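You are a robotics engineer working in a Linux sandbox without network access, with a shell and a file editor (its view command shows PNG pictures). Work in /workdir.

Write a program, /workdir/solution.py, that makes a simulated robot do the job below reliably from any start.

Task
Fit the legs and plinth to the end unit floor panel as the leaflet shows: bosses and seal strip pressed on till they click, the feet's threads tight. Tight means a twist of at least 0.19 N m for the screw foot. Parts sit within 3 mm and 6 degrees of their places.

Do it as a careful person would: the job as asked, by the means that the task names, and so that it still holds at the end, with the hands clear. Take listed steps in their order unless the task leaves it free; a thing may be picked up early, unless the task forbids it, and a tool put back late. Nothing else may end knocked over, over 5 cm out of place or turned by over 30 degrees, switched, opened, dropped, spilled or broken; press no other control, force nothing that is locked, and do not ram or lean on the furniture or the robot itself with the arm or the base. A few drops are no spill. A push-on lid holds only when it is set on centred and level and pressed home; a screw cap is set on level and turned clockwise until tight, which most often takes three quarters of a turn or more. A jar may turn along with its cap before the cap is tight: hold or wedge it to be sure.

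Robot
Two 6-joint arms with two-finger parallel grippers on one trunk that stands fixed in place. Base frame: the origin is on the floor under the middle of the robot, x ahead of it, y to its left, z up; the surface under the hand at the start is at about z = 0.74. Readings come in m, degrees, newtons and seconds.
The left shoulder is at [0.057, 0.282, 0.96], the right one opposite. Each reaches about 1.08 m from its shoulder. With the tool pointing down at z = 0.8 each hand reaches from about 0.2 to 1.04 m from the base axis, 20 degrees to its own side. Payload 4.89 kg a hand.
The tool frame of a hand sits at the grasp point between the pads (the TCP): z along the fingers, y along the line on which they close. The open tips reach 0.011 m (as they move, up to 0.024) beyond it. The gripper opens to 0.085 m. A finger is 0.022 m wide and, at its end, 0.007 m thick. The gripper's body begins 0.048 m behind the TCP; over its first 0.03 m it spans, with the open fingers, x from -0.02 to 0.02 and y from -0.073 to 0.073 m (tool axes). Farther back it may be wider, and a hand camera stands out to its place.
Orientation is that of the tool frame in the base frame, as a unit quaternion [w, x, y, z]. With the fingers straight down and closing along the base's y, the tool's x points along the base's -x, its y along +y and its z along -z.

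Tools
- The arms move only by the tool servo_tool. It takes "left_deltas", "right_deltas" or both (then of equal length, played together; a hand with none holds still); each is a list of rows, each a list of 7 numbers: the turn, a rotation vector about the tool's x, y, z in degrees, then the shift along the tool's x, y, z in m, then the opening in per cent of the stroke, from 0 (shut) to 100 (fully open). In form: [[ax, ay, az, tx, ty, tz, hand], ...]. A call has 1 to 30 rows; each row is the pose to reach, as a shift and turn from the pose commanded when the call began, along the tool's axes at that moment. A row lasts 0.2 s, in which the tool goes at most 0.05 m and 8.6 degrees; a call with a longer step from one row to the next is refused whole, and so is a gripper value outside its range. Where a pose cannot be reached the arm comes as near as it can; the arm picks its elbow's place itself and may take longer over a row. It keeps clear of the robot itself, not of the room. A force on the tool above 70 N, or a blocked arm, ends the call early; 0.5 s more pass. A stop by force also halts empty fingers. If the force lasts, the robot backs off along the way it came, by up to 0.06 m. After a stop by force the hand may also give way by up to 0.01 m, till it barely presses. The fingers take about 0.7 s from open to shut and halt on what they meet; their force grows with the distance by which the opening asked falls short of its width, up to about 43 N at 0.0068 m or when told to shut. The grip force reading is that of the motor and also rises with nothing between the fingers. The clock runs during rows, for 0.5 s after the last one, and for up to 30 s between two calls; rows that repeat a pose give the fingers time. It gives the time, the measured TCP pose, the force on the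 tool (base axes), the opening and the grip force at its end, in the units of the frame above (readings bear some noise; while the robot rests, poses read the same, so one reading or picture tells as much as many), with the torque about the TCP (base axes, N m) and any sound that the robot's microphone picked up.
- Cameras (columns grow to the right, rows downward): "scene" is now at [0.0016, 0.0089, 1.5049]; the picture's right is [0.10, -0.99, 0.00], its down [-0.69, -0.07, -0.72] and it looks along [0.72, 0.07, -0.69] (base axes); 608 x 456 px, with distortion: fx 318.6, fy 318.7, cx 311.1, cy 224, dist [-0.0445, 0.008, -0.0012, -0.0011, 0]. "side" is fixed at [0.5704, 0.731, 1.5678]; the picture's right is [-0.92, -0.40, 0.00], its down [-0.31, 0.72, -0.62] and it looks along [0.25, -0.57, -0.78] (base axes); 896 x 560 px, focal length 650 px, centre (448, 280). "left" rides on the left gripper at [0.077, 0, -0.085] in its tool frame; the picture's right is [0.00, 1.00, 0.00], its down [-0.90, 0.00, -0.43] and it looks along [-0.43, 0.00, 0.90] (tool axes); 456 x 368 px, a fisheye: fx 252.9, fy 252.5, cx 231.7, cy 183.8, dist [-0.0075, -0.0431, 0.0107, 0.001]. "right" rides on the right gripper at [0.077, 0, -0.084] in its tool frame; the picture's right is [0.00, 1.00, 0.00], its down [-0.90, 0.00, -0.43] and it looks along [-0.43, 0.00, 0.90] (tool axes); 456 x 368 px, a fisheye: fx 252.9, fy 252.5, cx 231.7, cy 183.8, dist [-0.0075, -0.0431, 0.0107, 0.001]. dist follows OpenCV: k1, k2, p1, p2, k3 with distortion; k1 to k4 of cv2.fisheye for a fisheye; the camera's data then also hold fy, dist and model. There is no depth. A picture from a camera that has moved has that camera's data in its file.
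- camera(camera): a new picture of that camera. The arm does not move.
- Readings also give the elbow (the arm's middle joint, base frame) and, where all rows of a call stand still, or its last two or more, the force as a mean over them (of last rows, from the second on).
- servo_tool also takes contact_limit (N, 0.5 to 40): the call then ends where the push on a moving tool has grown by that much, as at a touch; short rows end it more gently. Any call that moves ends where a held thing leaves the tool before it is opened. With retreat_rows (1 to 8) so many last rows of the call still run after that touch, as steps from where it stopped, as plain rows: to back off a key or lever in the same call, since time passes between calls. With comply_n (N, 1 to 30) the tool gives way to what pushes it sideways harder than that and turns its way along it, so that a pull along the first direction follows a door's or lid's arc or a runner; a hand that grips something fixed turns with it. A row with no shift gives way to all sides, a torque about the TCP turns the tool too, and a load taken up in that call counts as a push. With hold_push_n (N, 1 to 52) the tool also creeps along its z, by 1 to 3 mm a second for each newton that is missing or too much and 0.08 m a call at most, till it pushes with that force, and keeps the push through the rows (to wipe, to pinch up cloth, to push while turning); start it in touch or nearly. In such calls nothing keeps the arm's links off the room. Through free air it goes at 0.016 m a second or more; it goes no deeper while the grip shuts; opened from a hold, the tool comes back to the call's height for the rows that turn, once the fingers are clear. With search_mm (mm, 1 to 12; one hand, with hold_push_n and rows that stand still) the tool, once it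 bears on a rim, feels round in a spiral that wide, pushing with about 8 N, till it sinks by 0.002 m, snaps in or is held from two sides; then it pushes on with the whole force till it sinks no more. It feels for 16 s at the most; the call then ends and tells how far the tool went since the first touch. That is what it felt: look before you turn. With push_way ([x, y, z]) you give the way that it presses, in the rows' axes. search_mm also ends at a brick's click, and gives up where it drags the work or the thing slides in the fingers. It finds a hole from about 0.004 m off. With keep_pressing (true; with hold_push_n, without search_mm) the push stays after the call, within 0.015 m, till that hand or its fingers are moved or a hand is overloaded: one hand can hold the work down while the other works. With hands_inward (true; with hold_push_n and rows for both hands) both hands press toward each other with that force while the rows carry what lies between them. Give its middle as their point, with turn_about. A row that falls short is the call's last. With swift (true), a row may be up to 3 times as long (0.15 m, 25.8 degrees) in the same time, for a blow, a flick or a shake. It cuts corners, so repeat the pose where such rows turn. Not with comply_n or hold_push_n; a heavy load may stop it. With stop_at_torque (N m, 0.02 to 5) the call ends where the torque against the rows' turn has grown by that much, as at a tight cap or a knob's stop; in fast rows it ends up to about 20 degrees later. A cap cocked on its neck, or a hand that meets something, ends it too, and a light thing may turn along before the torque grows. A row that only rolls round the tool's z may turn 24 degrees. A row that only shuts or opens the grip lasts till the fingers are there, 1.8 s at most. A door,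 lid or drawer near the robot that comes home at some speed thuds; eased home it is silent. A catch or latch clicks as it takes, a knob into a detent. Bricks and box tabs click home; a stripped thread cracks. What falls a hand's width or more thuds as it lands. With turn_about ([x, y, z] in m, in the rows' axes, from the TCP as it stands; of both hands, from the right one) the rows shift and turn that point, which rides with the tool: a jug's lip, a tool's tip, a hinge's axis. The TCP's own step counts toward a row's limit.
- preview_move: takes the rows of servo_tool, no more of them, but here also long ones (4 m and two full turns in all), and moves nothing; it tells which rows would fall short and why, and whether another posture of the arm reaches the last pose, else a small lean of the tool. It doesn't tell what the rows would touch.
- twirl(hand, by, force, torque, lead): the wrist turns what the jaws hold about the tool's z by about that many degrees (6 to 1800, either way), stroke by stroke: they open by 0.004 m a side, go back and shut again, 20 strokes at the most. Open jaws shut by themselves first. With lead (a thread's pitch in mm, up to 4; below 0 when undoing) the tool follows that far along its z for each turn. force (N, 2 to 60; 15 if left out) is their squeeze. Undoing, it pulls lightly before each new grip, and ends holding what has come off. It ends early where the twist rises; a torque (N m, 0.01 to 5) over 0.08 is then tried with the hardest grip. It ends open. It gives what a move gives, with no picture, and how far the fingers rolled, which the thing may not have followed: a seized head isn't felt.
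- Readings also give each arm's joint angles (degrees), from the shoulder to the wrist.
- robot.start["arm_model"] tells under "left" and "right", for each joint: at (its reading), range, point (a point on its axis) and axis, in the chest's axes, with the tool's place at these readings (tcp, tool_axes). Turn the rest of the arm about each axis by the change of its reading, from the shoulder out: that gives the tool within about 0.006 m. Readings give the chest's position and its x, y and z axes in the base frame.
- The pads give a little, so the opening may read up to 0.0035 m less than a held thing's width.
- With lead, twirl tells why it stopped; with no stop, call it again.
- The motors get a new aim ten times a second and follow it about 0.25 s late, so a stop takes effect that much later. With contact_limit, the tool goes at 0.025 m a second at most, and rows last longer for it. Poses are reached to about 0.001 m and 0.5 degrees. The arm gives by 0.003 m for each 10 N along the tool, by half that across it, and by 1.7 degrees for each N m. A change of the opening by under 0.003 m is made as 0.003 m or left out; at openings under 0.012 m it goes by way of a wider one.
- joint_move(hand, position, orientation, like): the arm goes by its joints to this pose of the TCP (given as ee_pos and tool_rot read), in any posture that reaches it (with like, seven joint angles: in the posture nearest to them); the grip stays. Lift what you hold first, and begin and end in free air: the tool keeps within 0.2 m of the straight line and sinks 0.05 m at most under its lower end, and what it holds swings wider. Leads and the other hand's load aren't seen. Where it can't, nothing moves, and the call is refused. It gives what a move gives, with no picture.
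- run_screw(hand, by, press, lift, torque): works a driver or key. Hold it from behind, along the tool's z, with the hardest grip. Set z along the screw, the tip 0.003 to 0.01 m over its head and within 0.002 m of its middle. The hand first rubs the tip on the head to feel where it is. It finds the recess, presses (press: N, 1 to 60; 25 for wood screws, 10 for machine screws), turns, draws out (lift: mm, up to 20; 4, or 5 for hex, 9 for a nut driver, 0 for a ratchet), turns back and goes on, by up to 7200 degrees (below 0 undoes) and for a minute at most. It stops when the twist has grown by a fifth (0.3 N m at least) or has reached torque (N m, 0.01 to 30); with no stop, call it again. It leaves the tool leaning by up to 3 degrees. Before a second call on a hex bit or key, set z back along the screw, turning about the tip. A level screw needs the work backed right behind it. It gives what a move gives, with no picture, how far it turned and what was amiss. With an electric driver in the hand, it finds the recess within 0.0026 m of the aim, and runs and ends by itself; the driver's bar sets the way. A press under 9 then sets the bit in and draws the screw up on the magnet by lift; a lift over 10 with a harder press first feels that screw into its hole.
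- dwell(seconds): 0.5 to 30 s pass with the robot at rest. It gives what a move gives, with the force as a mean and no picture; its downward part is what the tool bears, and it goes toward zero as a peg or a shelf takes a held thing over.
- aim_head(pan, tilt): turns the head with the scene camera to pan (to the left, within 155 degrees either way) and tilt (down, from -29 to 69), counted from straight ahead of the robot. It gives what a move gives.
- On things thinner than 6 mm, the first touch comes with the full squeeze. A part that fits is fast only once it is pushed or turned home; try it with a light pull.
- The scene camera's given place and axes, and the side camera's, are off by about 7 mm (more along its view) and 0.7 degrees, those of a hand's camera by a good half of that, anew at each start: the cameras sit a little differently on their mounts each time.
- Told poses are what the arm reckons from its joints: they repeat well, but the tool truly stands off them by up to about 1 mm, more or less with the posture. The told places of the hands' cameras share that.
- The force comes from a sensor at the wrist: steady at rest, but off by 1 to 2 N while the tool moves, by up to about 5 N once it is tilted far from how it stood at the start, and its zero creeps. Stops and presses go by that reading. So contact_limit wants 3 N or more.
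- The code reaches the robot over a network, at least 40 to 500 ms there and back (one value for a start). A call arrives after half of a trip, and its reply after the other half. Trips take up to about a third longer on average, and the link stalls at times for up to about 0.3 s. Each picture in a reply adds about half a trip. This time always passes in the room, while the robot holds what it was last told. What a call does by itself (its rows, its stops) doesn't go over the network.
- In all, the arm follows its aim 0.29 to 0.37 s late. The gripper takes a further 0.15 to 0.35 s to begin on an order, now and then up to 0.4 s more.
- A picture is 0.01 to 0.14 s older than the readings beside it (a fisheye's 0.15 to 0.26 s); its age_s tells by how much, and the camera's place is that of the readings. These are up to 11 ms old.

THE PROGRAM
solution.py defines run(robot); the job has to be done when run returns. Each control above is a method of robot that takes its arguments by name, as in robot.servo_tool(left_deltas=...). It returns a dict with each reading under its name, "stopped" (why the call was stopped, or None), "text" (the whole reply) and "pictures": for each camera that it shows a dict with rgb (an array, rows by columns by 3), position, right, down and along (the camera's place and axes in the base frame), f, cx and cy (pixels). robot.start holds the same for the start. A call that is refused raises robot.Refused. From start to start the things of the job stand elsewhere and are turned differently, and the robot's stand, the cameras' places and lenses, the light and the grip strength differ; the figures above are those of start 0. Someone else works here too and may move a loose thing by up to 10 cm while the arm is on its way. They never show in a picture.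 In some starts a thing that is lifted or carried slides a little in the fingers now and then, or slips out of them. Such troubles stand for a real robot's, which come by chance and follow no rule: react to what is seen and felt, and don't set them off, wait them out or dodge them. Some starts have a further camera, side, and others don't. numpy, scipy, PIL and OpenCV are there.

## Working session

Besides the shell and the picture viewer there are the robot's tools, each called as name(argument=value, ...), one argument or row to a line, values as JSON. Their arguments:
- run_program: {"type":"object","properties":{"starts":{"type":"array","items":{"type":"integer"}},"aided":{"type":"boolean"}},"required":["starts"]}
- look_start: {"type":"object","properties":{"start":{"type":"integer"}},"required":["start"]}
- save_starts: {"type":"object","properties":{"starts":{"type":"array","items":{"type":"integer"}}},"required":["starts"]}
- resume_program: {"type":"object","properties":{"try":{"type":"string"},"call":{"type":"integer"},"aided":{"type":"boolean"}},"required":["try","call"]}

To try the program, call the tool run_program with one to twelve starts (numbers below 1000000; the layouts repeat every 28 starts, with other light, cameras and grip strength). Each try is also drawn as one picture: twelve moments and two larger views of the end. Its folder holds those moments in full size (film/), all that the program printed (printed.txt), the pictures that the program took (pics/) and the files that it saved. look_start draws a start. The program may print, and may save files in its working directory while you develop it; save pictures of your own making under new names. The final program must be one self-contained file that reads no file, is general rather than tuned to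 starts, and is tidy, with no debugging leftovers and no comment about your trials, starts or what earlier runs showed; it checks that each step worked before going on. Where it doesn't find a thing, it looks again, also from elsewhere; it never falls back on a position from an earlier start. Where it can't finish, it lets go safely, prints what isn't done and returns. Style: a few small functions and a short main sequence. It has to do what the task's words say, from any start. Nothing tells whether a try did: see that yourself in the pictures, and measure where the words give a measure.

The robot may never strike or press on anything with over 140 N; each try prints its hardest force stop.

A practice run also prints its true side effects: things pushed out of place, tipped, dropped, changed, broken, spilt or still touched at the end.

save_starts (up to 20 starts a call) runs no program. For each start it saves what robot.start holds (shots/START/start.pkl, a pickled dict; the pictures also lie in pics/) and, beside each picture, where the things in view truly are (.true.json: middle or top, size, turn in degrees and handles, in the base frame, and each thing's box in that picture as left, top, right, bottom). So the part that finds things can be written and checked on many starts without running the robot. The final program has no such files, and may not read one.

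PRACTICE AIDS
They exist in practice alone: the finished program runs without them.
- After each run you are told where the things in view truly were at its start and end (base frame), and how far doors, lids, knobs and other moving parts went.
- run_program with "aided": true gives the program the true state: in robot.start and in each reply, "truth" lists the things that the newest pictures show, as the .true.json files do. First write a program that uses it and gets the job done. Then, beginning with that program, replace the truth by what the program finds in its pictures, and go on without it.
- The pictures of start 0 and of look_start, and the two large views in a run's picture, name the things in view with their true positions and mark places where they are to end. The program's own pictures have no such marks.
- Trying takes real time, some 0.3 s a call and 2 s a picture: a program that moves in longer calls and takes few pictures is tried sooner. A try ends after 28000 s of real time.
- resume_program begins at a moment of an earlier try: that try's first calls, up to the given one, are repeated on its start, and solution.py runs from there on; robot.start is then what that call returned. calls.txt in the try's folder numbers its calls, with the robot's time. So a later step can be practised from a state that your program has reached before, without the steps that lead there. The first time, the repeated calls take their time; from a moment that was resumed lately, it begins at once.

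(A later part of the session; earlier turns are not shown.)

```bash
cd /workdir && ls && wc -l src/*.py && cat build.sh dev_head.py && cat src/a_geometry.py src/b_hand.py src/c_parts.py
```

```text
build.sh
dev.py
dev_head.py
ex1.py
ex10.py
ex11.py
ex12.py
ex2.py
ex3.py
ex4.py
ex5.py
ex6.py
ex7.py
ex8.py
ex9.py
m1.py
m2.py
m3.py
m4.py
m5.pkl
m5.py
mock.py
mont.py
off.py
pics
plotall.py
runs
shots
solution.py
src
src_v1
src_v2
start0
t_b.py
t_c.py
t_f.py
t_g.py
t_m.py
t_plan.py
t_survey.py
t_tri.py
t_v.py
t_x.py
t_y.py
t_z.py
truths.py
v
  146 src/a_geometry.py
   30 src/b_hand.py
   74 src/c_parts.py
  144 src/d_view.py
  186 src/d_w_search.py
   22 src/e_room.py
  182 src/f_arm.py
  130 src/g_cell.py
  143 src/h_plan.py
  129 src/i_skills.py
 1186 total
#!/bin/bash
# build.sh [extra.py [state.pkl]] : development build
cd /workdir; cat src/[a-z]_*.py dev_head.py $1 > solution.py
if [ -n "$2" ]; then echo "STATE = '$(base64 -w0 $2)'" >> solution.py; fi
python3 -c "import ast;ast.parse(open('solution.py').read())"
import pickle, os, time, base64
np.set_printoptions(suppress=True, precision=4, linewidth=200)
def log(*a):
    print(*[np.round(x, 4 if np.abs(x).max() < 1.2 else 2) if isinstance(x, (float, np.ndarray)) else x for x in a], flush=True)
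class Dev:
    def __init__(s, robot, n=0): s.robot, s.n, s.start, s.Refused, s.last = robot, n, robot.start, robot.Refused, robot.start
    def __getattr__(s, k):
        def f(**a):
            r = getattr(s.robot, k)(**a); s.n += 1; s.last = r
            extra = [l for l in r['text'].split('\n') if not l.startswith(('time_s', 'left_', 'right_', 'chest', 'head pan', 'stopped')) and 'joints allow' not in l and l.strip()]
            if k != 'camera' and (extra and k != 'dwell' or r['stopped'] or set(a) - {'left_deltas', 'right_deltas', 'seconds'}):
                print('    #%d %.0fs %s' % (s.n, r['time_s'], k), {x: (np.round(y, 2).tolist()) for x, y in a.items() if not x.endswith('deltas') and x != 'hand'}, (r['stopped'] or '').replace('the force on the tool changed by as much as was asked; the commanded pose now lies on the row'+chr(39)+'s line, as far along as the tool got', 'TOUCH'), ' / '.join(extra)[:400], flush=True)
            if k == 'camera': s.pic = r['pictures'][a['camera']]
            return r
        return f
SHAPES = {s.name: s for s in KIT}
def save(cell, label):
    dev = cell.arms[0].robot
    st = dict(n=dev.n, parts=[{**vars(p), 'shape': p.shape.name} for p in cell.parts], furniture=[tuple(s) for s in cell.furniture], clutter=cell.clutter,
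              arms=[(a.mount, a.asked) for a in cell.arms], model=dev.start['arm_model'], readings={k: v for k, v in cell.readings.items() if k not in ('pictures', 'truth')})
    pickle.dump(st, open('state_%d.pkl' % dev.n, 'wb')); print('== saved', label, 'call', dev.n, 't', cell.readings['time_s'], flush=True)
def restore(robot):
    if 'STATE' not in globals(): return Cell(Dev(robot)), False
    st = pickle.loads(base64.b64decode(STATE)); dev = Dev(robot, st['n'])
    dev.start = {**st['readings'], **robot.start, 'arm_model': st['model']}
    cell = Cell(dev); cell.furniture = [Solid(*s) for s in st['furniture']]; cell.clutter = st['clutter'] or cell.clutter
    for d in st['parts']:
        p = Part(SHAPES[d['shape']], d['pose']); vars(p).update({k: v for k, v in d.items() if k != 'shape'}); cell.parts.append(p)
    for a, (m, asked) in zip(cell.arms, st['arms']): a.mount, a.asked = m, asked
    return cell, True
def mm(T): return as_vector(T)*[1e3,1e3,1e3,1,1,1]
def truth(cell, *names):
    for t in cell.arms[0].robot.last.get('truth') or []:
        if any(n in t['name'] for n in names) and np.linalg.norm(np.array(t['centre'])[:2]-cell.panel.pose[:2,3])<0.17: print('      true', t['name'], t['centre'], 'yaw', t['yaw'], 'tilt', t['tilt'])

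def keep(kind, view, **data):
    """dev: store a picture with what was believed about it"""
    global KEPT
    KEPT = globals().get('KEPT', 0) + 1
    lens = {k: v for k, v in view.lens.items() if k != 'rgb'}
    png = cv2.imencode('.png', np.asarray(view.lens['rgb'])[:, :, ::-1])[1].tobytes()
    pickle.dump(dict(kind=kind, lens=lens, png=png, mount=view.mount, blockers=[tuple(b) for b in view.blockers], **data), open('k%03d_%s.pkl' % (KEPT, kind), 'wb'))
    return KEPT
def dump(cell): return [(p.shape.name, p.pose.copy(), p.fitted) for p in cell.parts]
import itertools
from collections import namedtuple

import cv2
import numpy as np
from scipy import ndimage
from scipy.spatial import cKDTree
from scipy.spatial.transform import Rotation

# ---------------------------------------------------------------- poses (4 x 4 matrices, m and degrees)

X, Y, Z = np.eye(3)
inv = np.linalg.inv


def unit(v):
    return v / (np.linalg.norm(v, axis=-1, keepdims=True) + 1e-12)


def shift(x=0.0, y=0.0, z=0.0):
    T = np.eye(4)
    T[:3, 3] = x, y, z
    return T


def turn(axis, degrees):
    T = np.eye(4)
    T[:3, :3] = Rotation.from_rotvec(unit(np.asarray(axis, float)) * np.radians(degrees)).as_matrix()
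    return T


def nudge(v):
    """The pose of a shift v[:3] and a rotation vector v[3:] in degrees."""
    T = shift(*v[:3])
    T[:3, :3] = Rotation.from_rotvec(np.radians(v[3:6])).as_matrix()
    return T


def as_vector(T):
    return np.r_[T[:3, 3], np.degrees(Rotation.from_matrix(T[:3, :3]).as_rotvec())]


def apply(T, points):
    return np.asarray(points, float) @ T[:3, :3].T + T[:3, 3]


def heading(v):
    return np.degrees(np.arctan2(v[1], v[0]))


def tilt(T):
    return np.degrees(np.arccos(np.clip(T[2, 2], -1, 1)))


def wrap(degrees):
    return (degrees + 180) % 360 - 180


# ---------------------------------------------------------------- solids: boxes and upright cylinders

Solid = namedtuple("Solid", "pose half round")


def box(x0, x1, y0, y1, z0, z1):
    lo, hi = np.array([x0, y0, z0]), np.array([x1, y1, z1])
    return Solid(shift(*(lo + hi) / 2), np.abs(hi - lo) / 2, False)


def rod(radius, z0, z1, x=0.0, y=0.0):
    return Solid(shift(x, y, (z0 + z1) / 2), np.array([radius, radius, abs(z1 - z0) / 2]), True)


def placed(T, solids):
    return [s._replace(pose=T @ s.pose) for s in solids]


def distance(solids, points):
    """Signed distance from each point to the nearest solid."""
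    best = np.full(len(points), 1.0)
    for s in solids:
        p = (points - s.pose[:3, 3]) @ s.pose[:3, :3]
        if s.round:
            d = np.c_[np.hypot(p[:, 0], p[:, 1]) - s.half[0], np.abs(p[:, 2]) - s.half[2]]
        else:
            d = np.abs(p) - s.half
        best = np.minimum(best, np.linalg.norm(np.maximum(d, 0), axis=1) + np.minimum(d.max(1), 0))
    return best


def hidden(solids, eye, points, grow=0.0):
    """Whether a solid stands between the eye and each point."""
    out = np.zeros(len(points), bool)
    for s in solids:
        o = (eye - s.pose[:3, 3]) @ s.pose[:3, :3]
        d = (points - eye) @ s.pose[:3, :3] + 1e-12
        half = s.half + grow
        a, b = (-half - o) / d, (half - o) / d
        near, far = np.minimum(a, b).max(1), np.maximum(a, b).min(1)
        if s.round:
            dd, od = (d[:, :2] ** 2).sum(1), d[:, :2] @ o[:2]
            root = np.sqrt(np.maximum(od ** 2 - dd * (o[:2] @ o[:2] - half[0] ** 2), 0))
            near, far = np.maximum(near, (-od - root) / dd), np.minimum(far, (-od + root) / dd)
        out |= np.maximum(near, 0) < np.minimum(far, 1)
    return out


def lattice(solids, step):
    """Points that fill the solids, their surfaces included."""
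    points = []
    for s in solids:
        axes = [np.linspace(-h, h, int(2 * h / step) + 2) for h in s.half]
        p = np.stack(np.meshgrid(*axes), -1).reshape(-1, 3)
        if s.round:
            p[:, :2] *= (np.abs(p[:, :2]).max(1) / (np.hypot(p[:, 0], p[:, 1]) + 1e-12))[:, None]
        points.append(apply(s.pose, p))
    return np.vstack(points)


def outline(solids, eye, step):
    """Points on the edges, rims and silhouettes of the solids, and the direction of the edge at each."""
    points, along = [], []

    def line(s, a, b):
        n = max(2, int(np.linalg.norm(b - a) / step))
        points.append(apply(s.pose, a + np.outer((np.arange(n) + 0.5) / n, b - a)))
        along.append(np.tile(s.pose[:3, :3] @ unit(b - a), (n, 1)))

    for s in solids:
        if s.round:
            a = np.linspace(0, 2 * np.pi, max(12, int(2 * np.pi * s.half[0] / step)), endpoint=False)
            for z in {-s.half[2], s.half[2]}:
                points.append(apply(s.pose, np.c_[s.half[0] * np.cos(a), s.half[0] * np.sin(a), z + 0 * a]))
                along.append(np.c_[-np.sin(a), np.cos(a), 0 * a] @ s.pose[:3, :3].T)
            o = (eye - s.pose[:3, 3]) @ s.pose[:3, :3]
            if s.half[2] > 0.002 and np.hypot(o[0], o[1]) > 1.05 * s.half[0]:
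                for sign in (-1, 1):
                    a = np.arctan2(o[1], o[0]) + sign * np.arccos(s.half[0] / np.hypot(o[0], o[1]))
                    p = s.half[0] * np.array([np.cos(a), np.sin(a), 0])
                    line(s, p - s.half[2] * Z, p + s.half[2] * Z)
        else:
            for i, u, v in itertools.product(range(3), (-1, 1), (-1, 1)):
                if s.half[i] > 0.002:
                    line(s, np.roll([-1, u, v], i) * s.half, np.roll([1, u, v], i) * s.half)
    return np.vstack(points), np.vstack(along)


# ---------------------------------------------------------------- the hand's shape

STROKE = 0.085
DOWN = turn(Y, 180)
CAMERA = shift(0.077, 0, -0.085) @ turn(Y, -25.5) @ turn(Z, 90)


def tip_reach(opening):
    """How far the fingertips reach beyond the TCP."""
    return np.sqrt(0.0575 ** 2 - (opening / 2 - 0.0057) ** 2) - 0.033


def hand_solids(opening):
    w, tip = opening / 2, tip_reach(opening)
    spread = np.degrees(np.arcsin((w - 0.0057) / 0.0575))
    solids = [box(-0.031, 0.031, -0.04, 0.04, -0.09, -0.065), rod(0.039, -0.2, -0.09),
              box(-0.06, -0.03, -0.02, 0.02, -0.12, -0.08)]
    for s in (-1, 1):
        solids += [box(-0.011, 0.011, s * w, s * (w + 0.0075), tip - 0.038, tip),
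                   box(-0.008, 0.008, s * w, s * (w + 0.014), tip - 0.038, tip - 0.012),
                   box(-0.0175, 0.0175, s * (w + 0.002), s * (w + 0.032), -0.06, tip - 0.037),
                   box(-0.0175, 0.0175, s * 0.02, s * (0.06 + w / 3), -0.09, -0.055)]
        solids += placed(shift(0, s * 0.013, -0.083) @ turn(X, -s * spread), [box(-0.0195, 0.0195, -0.006, 0.006, 0, 0.062)])
    return solids


CAMERA_SOLIDS = placed(CAMERA, [box(-0.014, 0.014, -0.014, 0.014, -0.028, 0.001)]) + [
    box(0.035, 0.075, -0.005, 0.005, -0.125, -0.1)]


# ---------------------------------------------------------------- the parts

TABLE = 0.74
THICKNESS = 0.018
LEGS = [(x, y) for x in (0.0335, -0.0615) for y in (0.105, -0.105)]

# Colours as (log red/green, log blue/green, darkest, brightest), relative to the table's green.
GREEN, WOOD = (0, 0, -1.6, 0.8), (0.27, -0.12, -1.6, 0.8)
ORANGE, BLUE = (0.62, -0.55, -1.6, 0.8), (-0.3, 0.7, -2.6, 0.3)


def grey(darkest, brightest):
    return 0.085, 0.2, darkest, brightest


class Shape:
    """A kind of part. marks are further edges on it; rests are the tilts (axis, degrees) at which it can lie,
    the usual ones first; period is the turn about its z after which it looks the same (0: any turn);
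    bore is the radius of a hole right through it."""

    def __init__(self, name, solids, colour, marks=(), rests=((Y, 0),), usual=1, period=360, step=0.003, bore=-1):
        self.name, self.solids, self.colour, self.marks = name, solids, colour, list(marks)
        self.drawn = solids + self.marks
        self.rests, self.usual, self.period, self.step = rests, usual, period, step
        self.points = lattice(solids, 0.008)
        self.middle = self.points.mean(0)
        cloud = np.random.default_rng(0).uniform(self.points.min(0) - 0.016, self.points.max(0) + 0.016, (20000, 3))
        depth = np.maximum(distance(solids, cloud), bore - np.hypot(cloud[:, 0], cloud[:, 1]))
        self.inside, self.around = cloud[depth < -0.001][:90], cloud[(depth > 0.007) & (depth < 0.016)][:110]


def both(make):
    return [solid for s in (1, -1) for solid in make(s)]


PANEL = Shape("floor panel", [box(-0.0995, 0.0995, -0.15, 0.15, -THICKNESS, 0)], grey(0.1, 1.2),
              [rod(0.007, 0, 0, x, y) for x, y in LEGS], step=0.004)
BOSS = Shape("leg boss", [rod(0.029, 0, 0.003), rod(0.0207, 0.003, 0.0315), rod(0.0065, -0.011, 0)], grey(-3.5, -0.4),
             [rod(0.0147, 0.0315, 0.0315)], [(Y, 0), (Y, 26), (Y, 106), (Y, 180)], usual=2, period=0)
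TUBE = Shape("leg tube", [rod(0.0163, 0.026, 0.13), rod(0.0142, 0, 0.026)], grey(-3.5, 0.35),
             [rod(0.011, 0.13, 0.13)], [(Y, 0), (Y, 90)], period=0)
FOOT = Shape("screw foot", [rod(0.0277, 0.0325, 0.0415), rod(0.01, 0, 0.0325)], grey(-3.5, 0.1),
             rests=[(Y, 0), (Y, 61.5), (Y, 180)], period=0)
RING = Shape("peg ring", [rod(0.0207, 0, 0.0125), box(0.02, 0.0448, -0.006, 0.006, 0, 0.011),
                          rod(0.0032, 0.011, 0.027, 0.0401)], ORANGE,
             [rod(0.017, 0.0125, 0.0125)], [(Y, 0), (Y, 164), (X, 90), (X, -90)], step=0.002, bore=0.017)
BOARD = Shape("plinth board", [box(-0.008, 0.008, -0.15, 0.15, 0, 0.09)] + both(lambda s: [
    box(-0.008, 0.008, s * 0.0452, s * 0.15, 0.09, 0.14), box(-0.0237, -0.008, s * 0.094, s * 0.116, 0.046, 0.054)]), BLUE,
    both(lambda s: [box(-0.009, -0.008, s * 0.085, s * 0.125, 0.0375, 0.0625)]), step=0.004)
GRILLE = Shape("vent grille", [box(-0.0076, 0.0076, -0.0442, 0.0442, 0, 0.05)] + both(lambda s: [
    box(s * 0.0085, s * 0.0111, -0.0507, 0.0507, 0, 0.039)]), grey(-1.6, 0.7), rests=[(Y, 0), (Y, 90)], period=180)
STRIP = Shape("seal strip", [box(-0.0105, 0.0105, -0.15, 0.15, 0, 0.012)], grey(-0.7, 1.2), period=180, step=0.005)
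KIT = {PANEL: 1, BOARD: 1, STRIP: 1, GRILLE: 1, RING: 2, TUBE: 4, BOSS: 4, FOOT: 4}


class Part:
    """One of the kit's parts and where it is."""

    def __init__(self, shape, pose):
        self.shape, self.pose, self.fitted = shape, pose, False

    @property
    def solids(self):
        return placed(self.pose, self.shape.solids)

    @property
    def middle(self):
        return apply(self.pose, self.shape.middle)


def solids_of(parts):
    return [solid for part in parts for solid in part.solids]
```

```bash
cd /workdir && cat src/d_view.py src/d_w_search.py
```

```text
# ---------------------------------------------------------------- pictures and fitting shapes to them

class View:
    """A picture, where it was taken, and what stood in its way."""

    def __init__(self, picture, mount, blockers=()):
        self.lens, self.mount, self.blockers = picture, mount, list(blockers)
        self.told = shift(*picture["position"])
        axes = np.column_stack([picture["right"], picture["down"], picture["along"]])
        self.told[:3, :3] = Rotation.from_matrix(axes).as_matrix()
        self.rgb = cv2.GaussianBlur(np.asarray(picture["rgb"], np.float32), (0, 0), 0.7)
        log = np.log(self.rgb + 4)
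        tone = np.dstack([log[..., 0] - log[..., 1], log[..., 2] - log[..., 1], log[..., 1]])
        green = np.array([-0.06, -0.24, 4.95])
        for width in (0.12, 0.06, 0.04):
            table = (np.hypot(tone[..., 0] - green[0], (tone[..., 1] - green[1]) / 1.5) < width) & (tone[..., 2] > 3.8)
            if table.sum() > 1500:
                green = np.median(tone[table], axis=0)
        self.tone = tone - green
        self.open_pixels = None

    @property
    def pose(self):
        return self.told @ self.mount

    def pixels(self, local):
        """Columns and rows of points given in the camera's own frame."""
        lens, k = self.lens, self.lens.get("dist", np.zeros(5))
        x, y, z = local.T
        if lens.get("model") == "fisheye":
            r = np.hypot(x, y) + 1e-12
            t = np.minimum(np.arctan2(r, z), 1.3)
            scale = t * (1 + t * t * (k[0] + t * t * (k[1] + t * t * (k[2] + t * t * k[3])))) / r
            u, v = x * scale, y * scale
        else:
            x, y = np.clip([x, y] / np.maximum(z, 1e-3), -1.6, 1.6)
            r2 = x * x + y * y
            scale = 1 + r2 * (k[0] + r2 * (k[1] + r2 * k[4]))
            u = x * scale + 2 * k[2] * x * y + k[3] * (r2 + 2 * x * x)
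            v = y * scale + 2 * k[3] * x * y + k[2] * (r2 + 2 * y * y)
        return np.c_[lens["f"] * u + lens["cx"], lens.get("fy", lens["f"]) * v + lens["cy"]]

    def project(self, points):
        return self.pixels(apply(inv(self.pose), points))

    def inside(self, uv, border=4):
        rows, columns = self.rgb.shape[:2]
        ok = ((uv > border) & (uv < np.array([columns, rows]) - 1 - border)).all(1)
        if self.lens.get("model") == "fisheye":
            ok &= np.hypot(uv[:, 0] - self.lens["cx"], uv[:, 1] - self.lens["cy"]) < 0.95 * self.lens["f"]
        return ok

    def pixel_index(self, points):
        """Each point's index in the flattened picture; -1 if it is outside or behind the hand."""
        rows, columns = self.rgb.shape[:2]
        if self.open_pixels is None:
            blocked = np.zeros((rows, columns), np.uint8)
            for solid in self.blockers:
                corners = apply(inv(self.pose), lattice([solid], 0.01))
                cv2.fillConvexPoly(blocked, cv2.convexHull(self.pixels(corners).round().astype(np.int32)), 1)
            self.open_pixels = cv2.dilate(blocked, np.ones((7, 7), np.uint8)).ravel() == 0
        uv = self.project(points)
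        index = np.where(self.inside(uv), uv[:, 1].round() * columns + uv[:, 0].round(), -1).astype(np.int32)
        return np.where(self.open_pixels[index], index, -1)

    def sample(self, image, uv):
        uv = uv.astype(np.float32)
        return cv2.remap(image, uv[..., 0], uv[..., 1], cv2.INTER_CUBIC, borderMode=cv2.BORDER_REPLICATE)

    def contour(self, shape, pose, others=()):
        """The visible edge points of a shape (in its own frame), their pixels and their normals in the picture."""
        eye = self.pose[:3, 3]
        local_eye = apply(inv(pose), eye)
        points, along = outline(shape.drawn, local_eye, shape.step)
        keep = ~hidden(shape.solids, local_eye, points, -0.0002)
        world = apply(pose, points[keep])
        uv = self.project(world)
        tangent = unit(self.project(world + 1e-4 * along[keep] @ pose[:3, :3].T) - uv)
        ok = self.inside(uv) & ~hidden(self.blockers + list(others), eye, world, 0.0005)
        return points[keep][ok], uv[ok], tangent[ok] @ np.array([[0, 1], [-1, 0]])

    def edges(self, uv, normals, reach):
        """How far along each normal the best edge lies (pixels), and how clear it is (0 to 1)."""
        s = np.arange(-reach - 1, reach + 1.01, 0.5)
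        across = uv[:, None] + s[None, :, None] * normals[:, None]
        side = normals[:, None, ::-1] * np.array([1, -1])
        line = sum(self.sample(self.rgb, across + k * side) for k in (-1, 0, 1)) / 3
        slope = np.linalg.norm(line[:, 2:] - line[:, :-2], axis=2)
        left, mid, right = slope[:, :-2], slope[:, 1:-1], slope[:, 2:]
        s, rows = s[2:-2], np.arange(len(uv))
        clear = mid / (mid + 2 + 0.06 * line[:, 2:-2].mean(2)) * ((mid >= left) & (mid > right))
        best = np.argmax(clear * np.exp(-0.5 * (s / reach) ** 2), axis=1)
        a, b, c = left[rows, best], mid[rows, best], right[rows, best]
        return s[best] + np.clip(0.25 * (a - c) / (a - 2 * b + c - 1e-6), -0.25, 0.25), clear[rows, best]


def adjust(shape, views, model, spread, reaches, others=()):
    """Least squares on edges. model(x, view) gives the shape's pose as that view's camera would have to be shown it;
    spread is how far each x may be from zero. Returns x and the share of the outline that lies on clear edges."""
    spread = np.asarray(spread, float)
    x, support = np.zeros(len(spread)), 0.0
    for reach in reaches:
        rows, errors, weights = [], [], []
        for view in views:
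            points, uv, normals = view.contour(shape, model(x, view), others)
            if len(points) < 6:
                continue
            error, clear = view.edges(uv, normals, reach)
            moved = [view.project(apply(model(x + d, view), points)) - uv for d in np.diag(spread * 1e-3)]
            rows.append(np.column_stack([(m * normals).sum(1) * 1e3 for m in moved]))
            errors.append(error)
            weights.append(clear)
        if not rows:
            return x, 0.0
        J, error, clear = np.vstack(rows), np.concatenate(errors), np.concatenate(weights)
        step = np.zeros(len(x))
        for width in (reach, 0.5 * reach, 0.3 * reach, 0.3 * reach):
            w = clear ** 2 / (1 + ((error - J @ step) / width) ** 2) ** 2
            step = np.linalg.solve(J.T @ (w[:, None] * J) + np.eye(len(x)), J.T @ (w * error) - x / spread)
        x = x + step * spread
        support = np.mean(np.minimum(clear / 0.5, 1) * np.exp(-0.5 * ((error - J @ step) / 0.8) ** 2))
    return x, support


def fit(shape, pose, views, spread, frame=None, reaches=(6, 4, 3, 2, 2), others=()):
    """Refines a pose; spread bounds its shifts and turns along the axes of frame (the base's, at the pose's origin)."""
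    frame = shift(*pose[:3, 3]) if frame is None else frame
    rest = inv(frame) @ pose
    x, support = adjust(shape, views, lambda x, view: frame @ nudge(x) @ rest, spread, reaches, others)
    return frame @ nudge(x) @ rest, support


def calibrate(views, panel):
    """Finds how one hand's camera really sits on its mount, from its views of the panel."""
    mount = views[0].mount

    def model(x, view):
        return view.pose @ inv(view.told @ mount @ nudge(x[:6])) @ panel @ nudge(x[6:])

    spread = [0.003] * 3 + [0.4] * 3 + [0.005, 0.005, 0.0003, 0.02, 0.02, 2]
    x, support = adjust(PANEL, views, model, spread, (10, 8, 6, 4, 3, 2, 2))
    return mount @ nudge(x[:6]), panel @ nudge(x[6:]), support


# ---------------------------------------------------------------- finding parts

VOXEL = 0.005


def likeness(tone, colour):
    """How well colours (from View.tone) match a colour, 0 to 1."""
    red, blue, darkest, brightest = colour
    width = {ORANGE: 0.17, BLUE: 0.2}.get(colour, 0.055) + 0.03 * np.clip(-tone[..., 2], 0, 3)
    off = np.hypot(tone[..., 0] - red, tone[..., 1] - blue) / width
    beyond = np.maximum(np.maximum(darkest - tone[..., 2], tone[..., 2] - brightest), 0) / 0.15
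    return np.exp(-0.5 * (np.maximum(off - 1, 0) ** 2 + beyond ** 2))


class Volume:
    """The space over a patch of the table, with the colour that each view sees through each voxel."""

    def __init__(self, views, low, high):
        self.origin = np.array([*low, TABLE + VOXEL / 2])
        axes = [np.arange(a, b, VOXEL) for a, b in zip(self.origin, [*high, TABLE + 0.155])]
        grid = np.stack(np.meshgrid(*axes, indexing="ij"), -1)
        self.size, self.points, self.views = grid.shape[:3], grid.reshape(-1, 3), views
        self.index = [view.pixel_index(self.points) for view in views]
        self.seen = sum((i >= 0).astype(np.float32) for i in self.index)
        self.vacant = np.ones(len(self.points), bool)

    def remove(self, part, margin=0.004):
        corners = apply(part.pose, part.shape.points)
        near = ((self.points > corners.min(0) - margin) & (self.points < corners.max(0) + margin)).all(1)
        self.vacant[near] &= distance(part.solids, self.points[near]) > margin

    def filled(self, colour):
        """For each voxel, how well the views agree that it has the colour."""
        total = sum(np.append(likeness(view.tone, colour).ravel(), 0)[i] for view, i in zip(self.views, self.index))
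        return (self.vacant * (total / np.maximum(self.seen, 1.5)) ** 3).reshape(self.size).astype(np.float32)

    def clutter(self):
        """The points, outside the known parts, through which no view sees the table or a low rack."""
        taken, high = self.vacant & (self.seen >= 3), self.points[:, 2] > TABLE + THICKNESS + VOXEL
        for view, index in zip(self.views, self.index):
            table, rack, white = (np.append(likeness(view.tone, c).ravel() > 0.7, False)[index] for c in (GREEN, WOOD, PANEL.colour))
            taken &= ~table & ~(high & (rack | white))
        return cKDTree(self.points[taken & (self.points[:, 2] < TABLE + 0.08)])


def resting_poses(shape, usual):
    """The poses in which a part can lie over the origin, on the table or on something as thick as the panel."""
    poses = []
    for axis, angle in shape.rests[:shape.usual if usual else None]:
        lying = turn(axis, angle) @ shift(*-shape.middle)
        lying = shift(z=TABLE - apply(lying, shape.points)[:, 2].min()) @ lying
        period = shape.period if angle % 180 == 0 else 360
        floors = [0] if usual or shape in (PANEL, BOARD) else [0, THICKNESS]
        if shape is BOSS and angle == 0:
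            floors = [THICKNESS - 0.011]
        if shape is BOARD:
            floors = [0.006]
        turns = np.arange(0, period or 1, 5 if np.ptp(shape.points) > 0.2 else 15)
        poses += [shift(z=floor) @ turn(Z, way) @ lying for floor in floors for way in turns]
    return poses


def guesses(shape, volume, usual, count):
    """The likeliest poses by colour alone: the part's inside has its colour, and the space around it has not."""
    filled = volume.filled(shape.colour)
    pad = int(np.ptp(shape.points, axis=0).max() / VOXEL) + 4
    padded = np.pad(filled, ((pad, pad), (pad, pad), (0, 0)))
    poses, scores = resting_poses(shape, usual), []
    for pose in poses:
        means = []
        for points in (shape.inside, shape.around):
            cells = np.round((apply(pose, points) - volume.origin[2] * Z) / VOXEL).astype(int)
            cells = cells[(cells[:, 2] >= 0) & (cells[:, 2] < filled.shape[2])] + [pad, pad, 0]
            means.append(sum(padded[i:i + filled.shape[0], j:j + filled.shape[1], k] for i, j, k in cells) / len(cells))
        scores.append(means[0] - 0.8 * means[1])
    scores = np.array(scores)
    best = scores.max(0)
    peaks = np.argwhere((best == ndimage.maximum_filter(best, 5)) & (best > 0.08))
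    found = []
    for i, j in sorted(peaks, key=lambda p: -best[tuple(p)])[:count]:
        nearby = scores[:, max(i - 2, 0):i + 3, max(j - 2, 0):j + 3]
        chosen = []
        for k in np.argsort(-nearby.max((1, 2))):
            alike = [c for c in chosen if abs(tilt(poses[c]) - tilt(poses[k])) < 1]
            if len(alike) < 2 and all(differ(shape, poses[k], poses[c]) for c in alike):
                chosen.append(k)
                offset = np.add(np.unravel_index(nearby[k].argmax(), nearby[k].shape), [max(i - 2, 0), max(j - 2, 0)])
                found.append(shift(*(volume.origin[:2] + VOXEL * offset)) @ poses[k])
    return found


def differ(shape, a, b):
    axes = [2] if shape.period == 0 else [0, 2]
    return abs(a[2, 3] - b[2, 3]) > 0.01 or min(a[:3, i] @ b[:3, i] for i in axes) < 0.93


def colour_support(shape, pose, views, others=()):
    """The share of the part's picture that has the part's colour."""
    points, shares = apply(pose, shape.inside), []
    for view in views:
        index = view.pixel_index(points[~hidden(others, view.pose[:3, 3], points)])
        shares.append(likeness(view.tone.reshape(-1, 3)[index[index >= 0]], shape.colour))
    shares = np.concatenate(shares)
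    return shares.mean() if len(shares) > 5 else 0.0


def silhouette(shape, pose, eye, others):
    """Points on a part's silhouette as seen from the eye, and the way out of it at each."""
    solids = placed(pose, shape.solids)
    points, along = outline(solids, eye, 2 * shape.step)
    out = unit(np.cross(points - eye, along))
    a, b = (hidden(solids, eye, 2 * (points + side * out) - eye) for side in (0.0005, -0.0005))
    keep = (a != b) & ~hidden(others, eye, points)
    return points[keep], out[keep] * np.where(a[keep], -1, 1)[:, None]


def align(shape, pose, views, others=()):
    """Slides and turns a resting part till its silhouette bounds its colour best."""
    maps = [np.append(cv2.blur(likeness(view.tone, shape.colour), (3, 3)).ravel(), np.nan) for view in views]
    size = np.ptp(shape.points)
    for step in (0.01, 0.006, 0.003, 0.0015)[0 if size > 0.2 else 2:]:
        middle = shift(*apply(pose, shape.middle))
        tries = np.array([middle @ shift(x * step, y * step) @ turn(Z, np.degrees(2 * a * step / size)) @ inv(middle)
                          for x, y, a in itertools.product((0, -2, -1, 1, 2), repeat=3)])
        score = np.zeros(len(tries))
        for view, image in zip(views, maps):
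            points, out = silhouette(shape, pose, view.pose[:3, 3], others)
            pairs = np.vstack([points - 0.7 * step * out, points + 0.7 * step * out])
            moved = pairs @ tries[:, :3, :3].transpose(0, 2, 1) + tries[:, None, :3, 3]
            seen = image[view.pixel_index(moved.reshape(-1, 3))].reshape(len(tries), 2, len(points))
            score += np.nansum(seen[:, 0] - seen[:, 1], axis=1)
        pose = tries[score.argmax()] @ pose
    return pose


def settle(shape, pose, views, others=(), reaches=(6, 4, 3, 2, 2)):
    """Fits a resting part to the views; returns its pose and a score from 0 to 1."""
    spread = [0.004, 0.004, 0.0003, 0.05, 0.05, 8]
    pose, support = fit(shape, pose, views, spread, shift(*apply(pose, shape.middle)), reaches, others)
    return pose, support * colour_support(shape, pose, views, others)


def best_views(views, pose, shape, count):
    points = apply(pose, shape.points[::5])
    worth = [np.mean(v.pixel_index(points) >= 0) / np.linalg.norm(v.pose[:3, 3] - points.mean(0)) for v in views]
    return [views[i] for i in np.argsort(worth)[::-1][:count] if worth[i] > 0]


def overlap(a, b):
    return any(distance(p.solids, apply(q.pose, q.shape.points)).min() < -0.004 for p, q in ((a, b), (b, a)))


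def facing(shape, pose, views):
    """Of a pose and its half turn, the one whose marks are where the pictures show edges."""
    marks = Shape(shape.name, shape.solids, shape.colour, step=0.002)
    marks.drawn = shape.marks

    def evidence(T):
        contours = [(view, *view.contour(marks, T)[1:]) for view in views]
        return sum((view.edges(uv, normals, 2)[1] - 0.25).sum() for view, uv, normals in contours if len(uv))

    return max((pose, pose @ turn(Z, 180)), key=evidence)


def discover(volume, wanted, known, usual, least):
    """The wanted parts ({shape: count}) that the volume's views show, besides the known ones."""
    pool, found, others = [], [], solids_of(known)
    for part in known:
        volume.remove(part)
    for shape, count in wanted.items():
        for guess in guesses(shape, volume, usual, count + 4) if count else ():
            views = best_views(volume.views, guess, shape, 4)
            if views and colour_support(shape, guess, views, others) > 0.3:
                pose, score = settle(shape, align(shape, guess, views, others) if shape.period else guess, views, others)
                pool.append((score, Part(shape, pose), views))
    for score, part, views in sorted(pool, key=lambda entry: -entry[0]):
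        lacking = wanted[part.shape] > sum(p.shape is part.shape for p in found)
        if score > least and lacking and not any(overlap(part, p) for p in known + found):
            if part.shape in (PANEL, BOARD):
                pose = align(part.shape, facing(part.shape, part.pose, views), views, others)
                part.pose, score = settle(part.shape, pose, views, others)
            part.score = score
            found.append(part)
    return found
```

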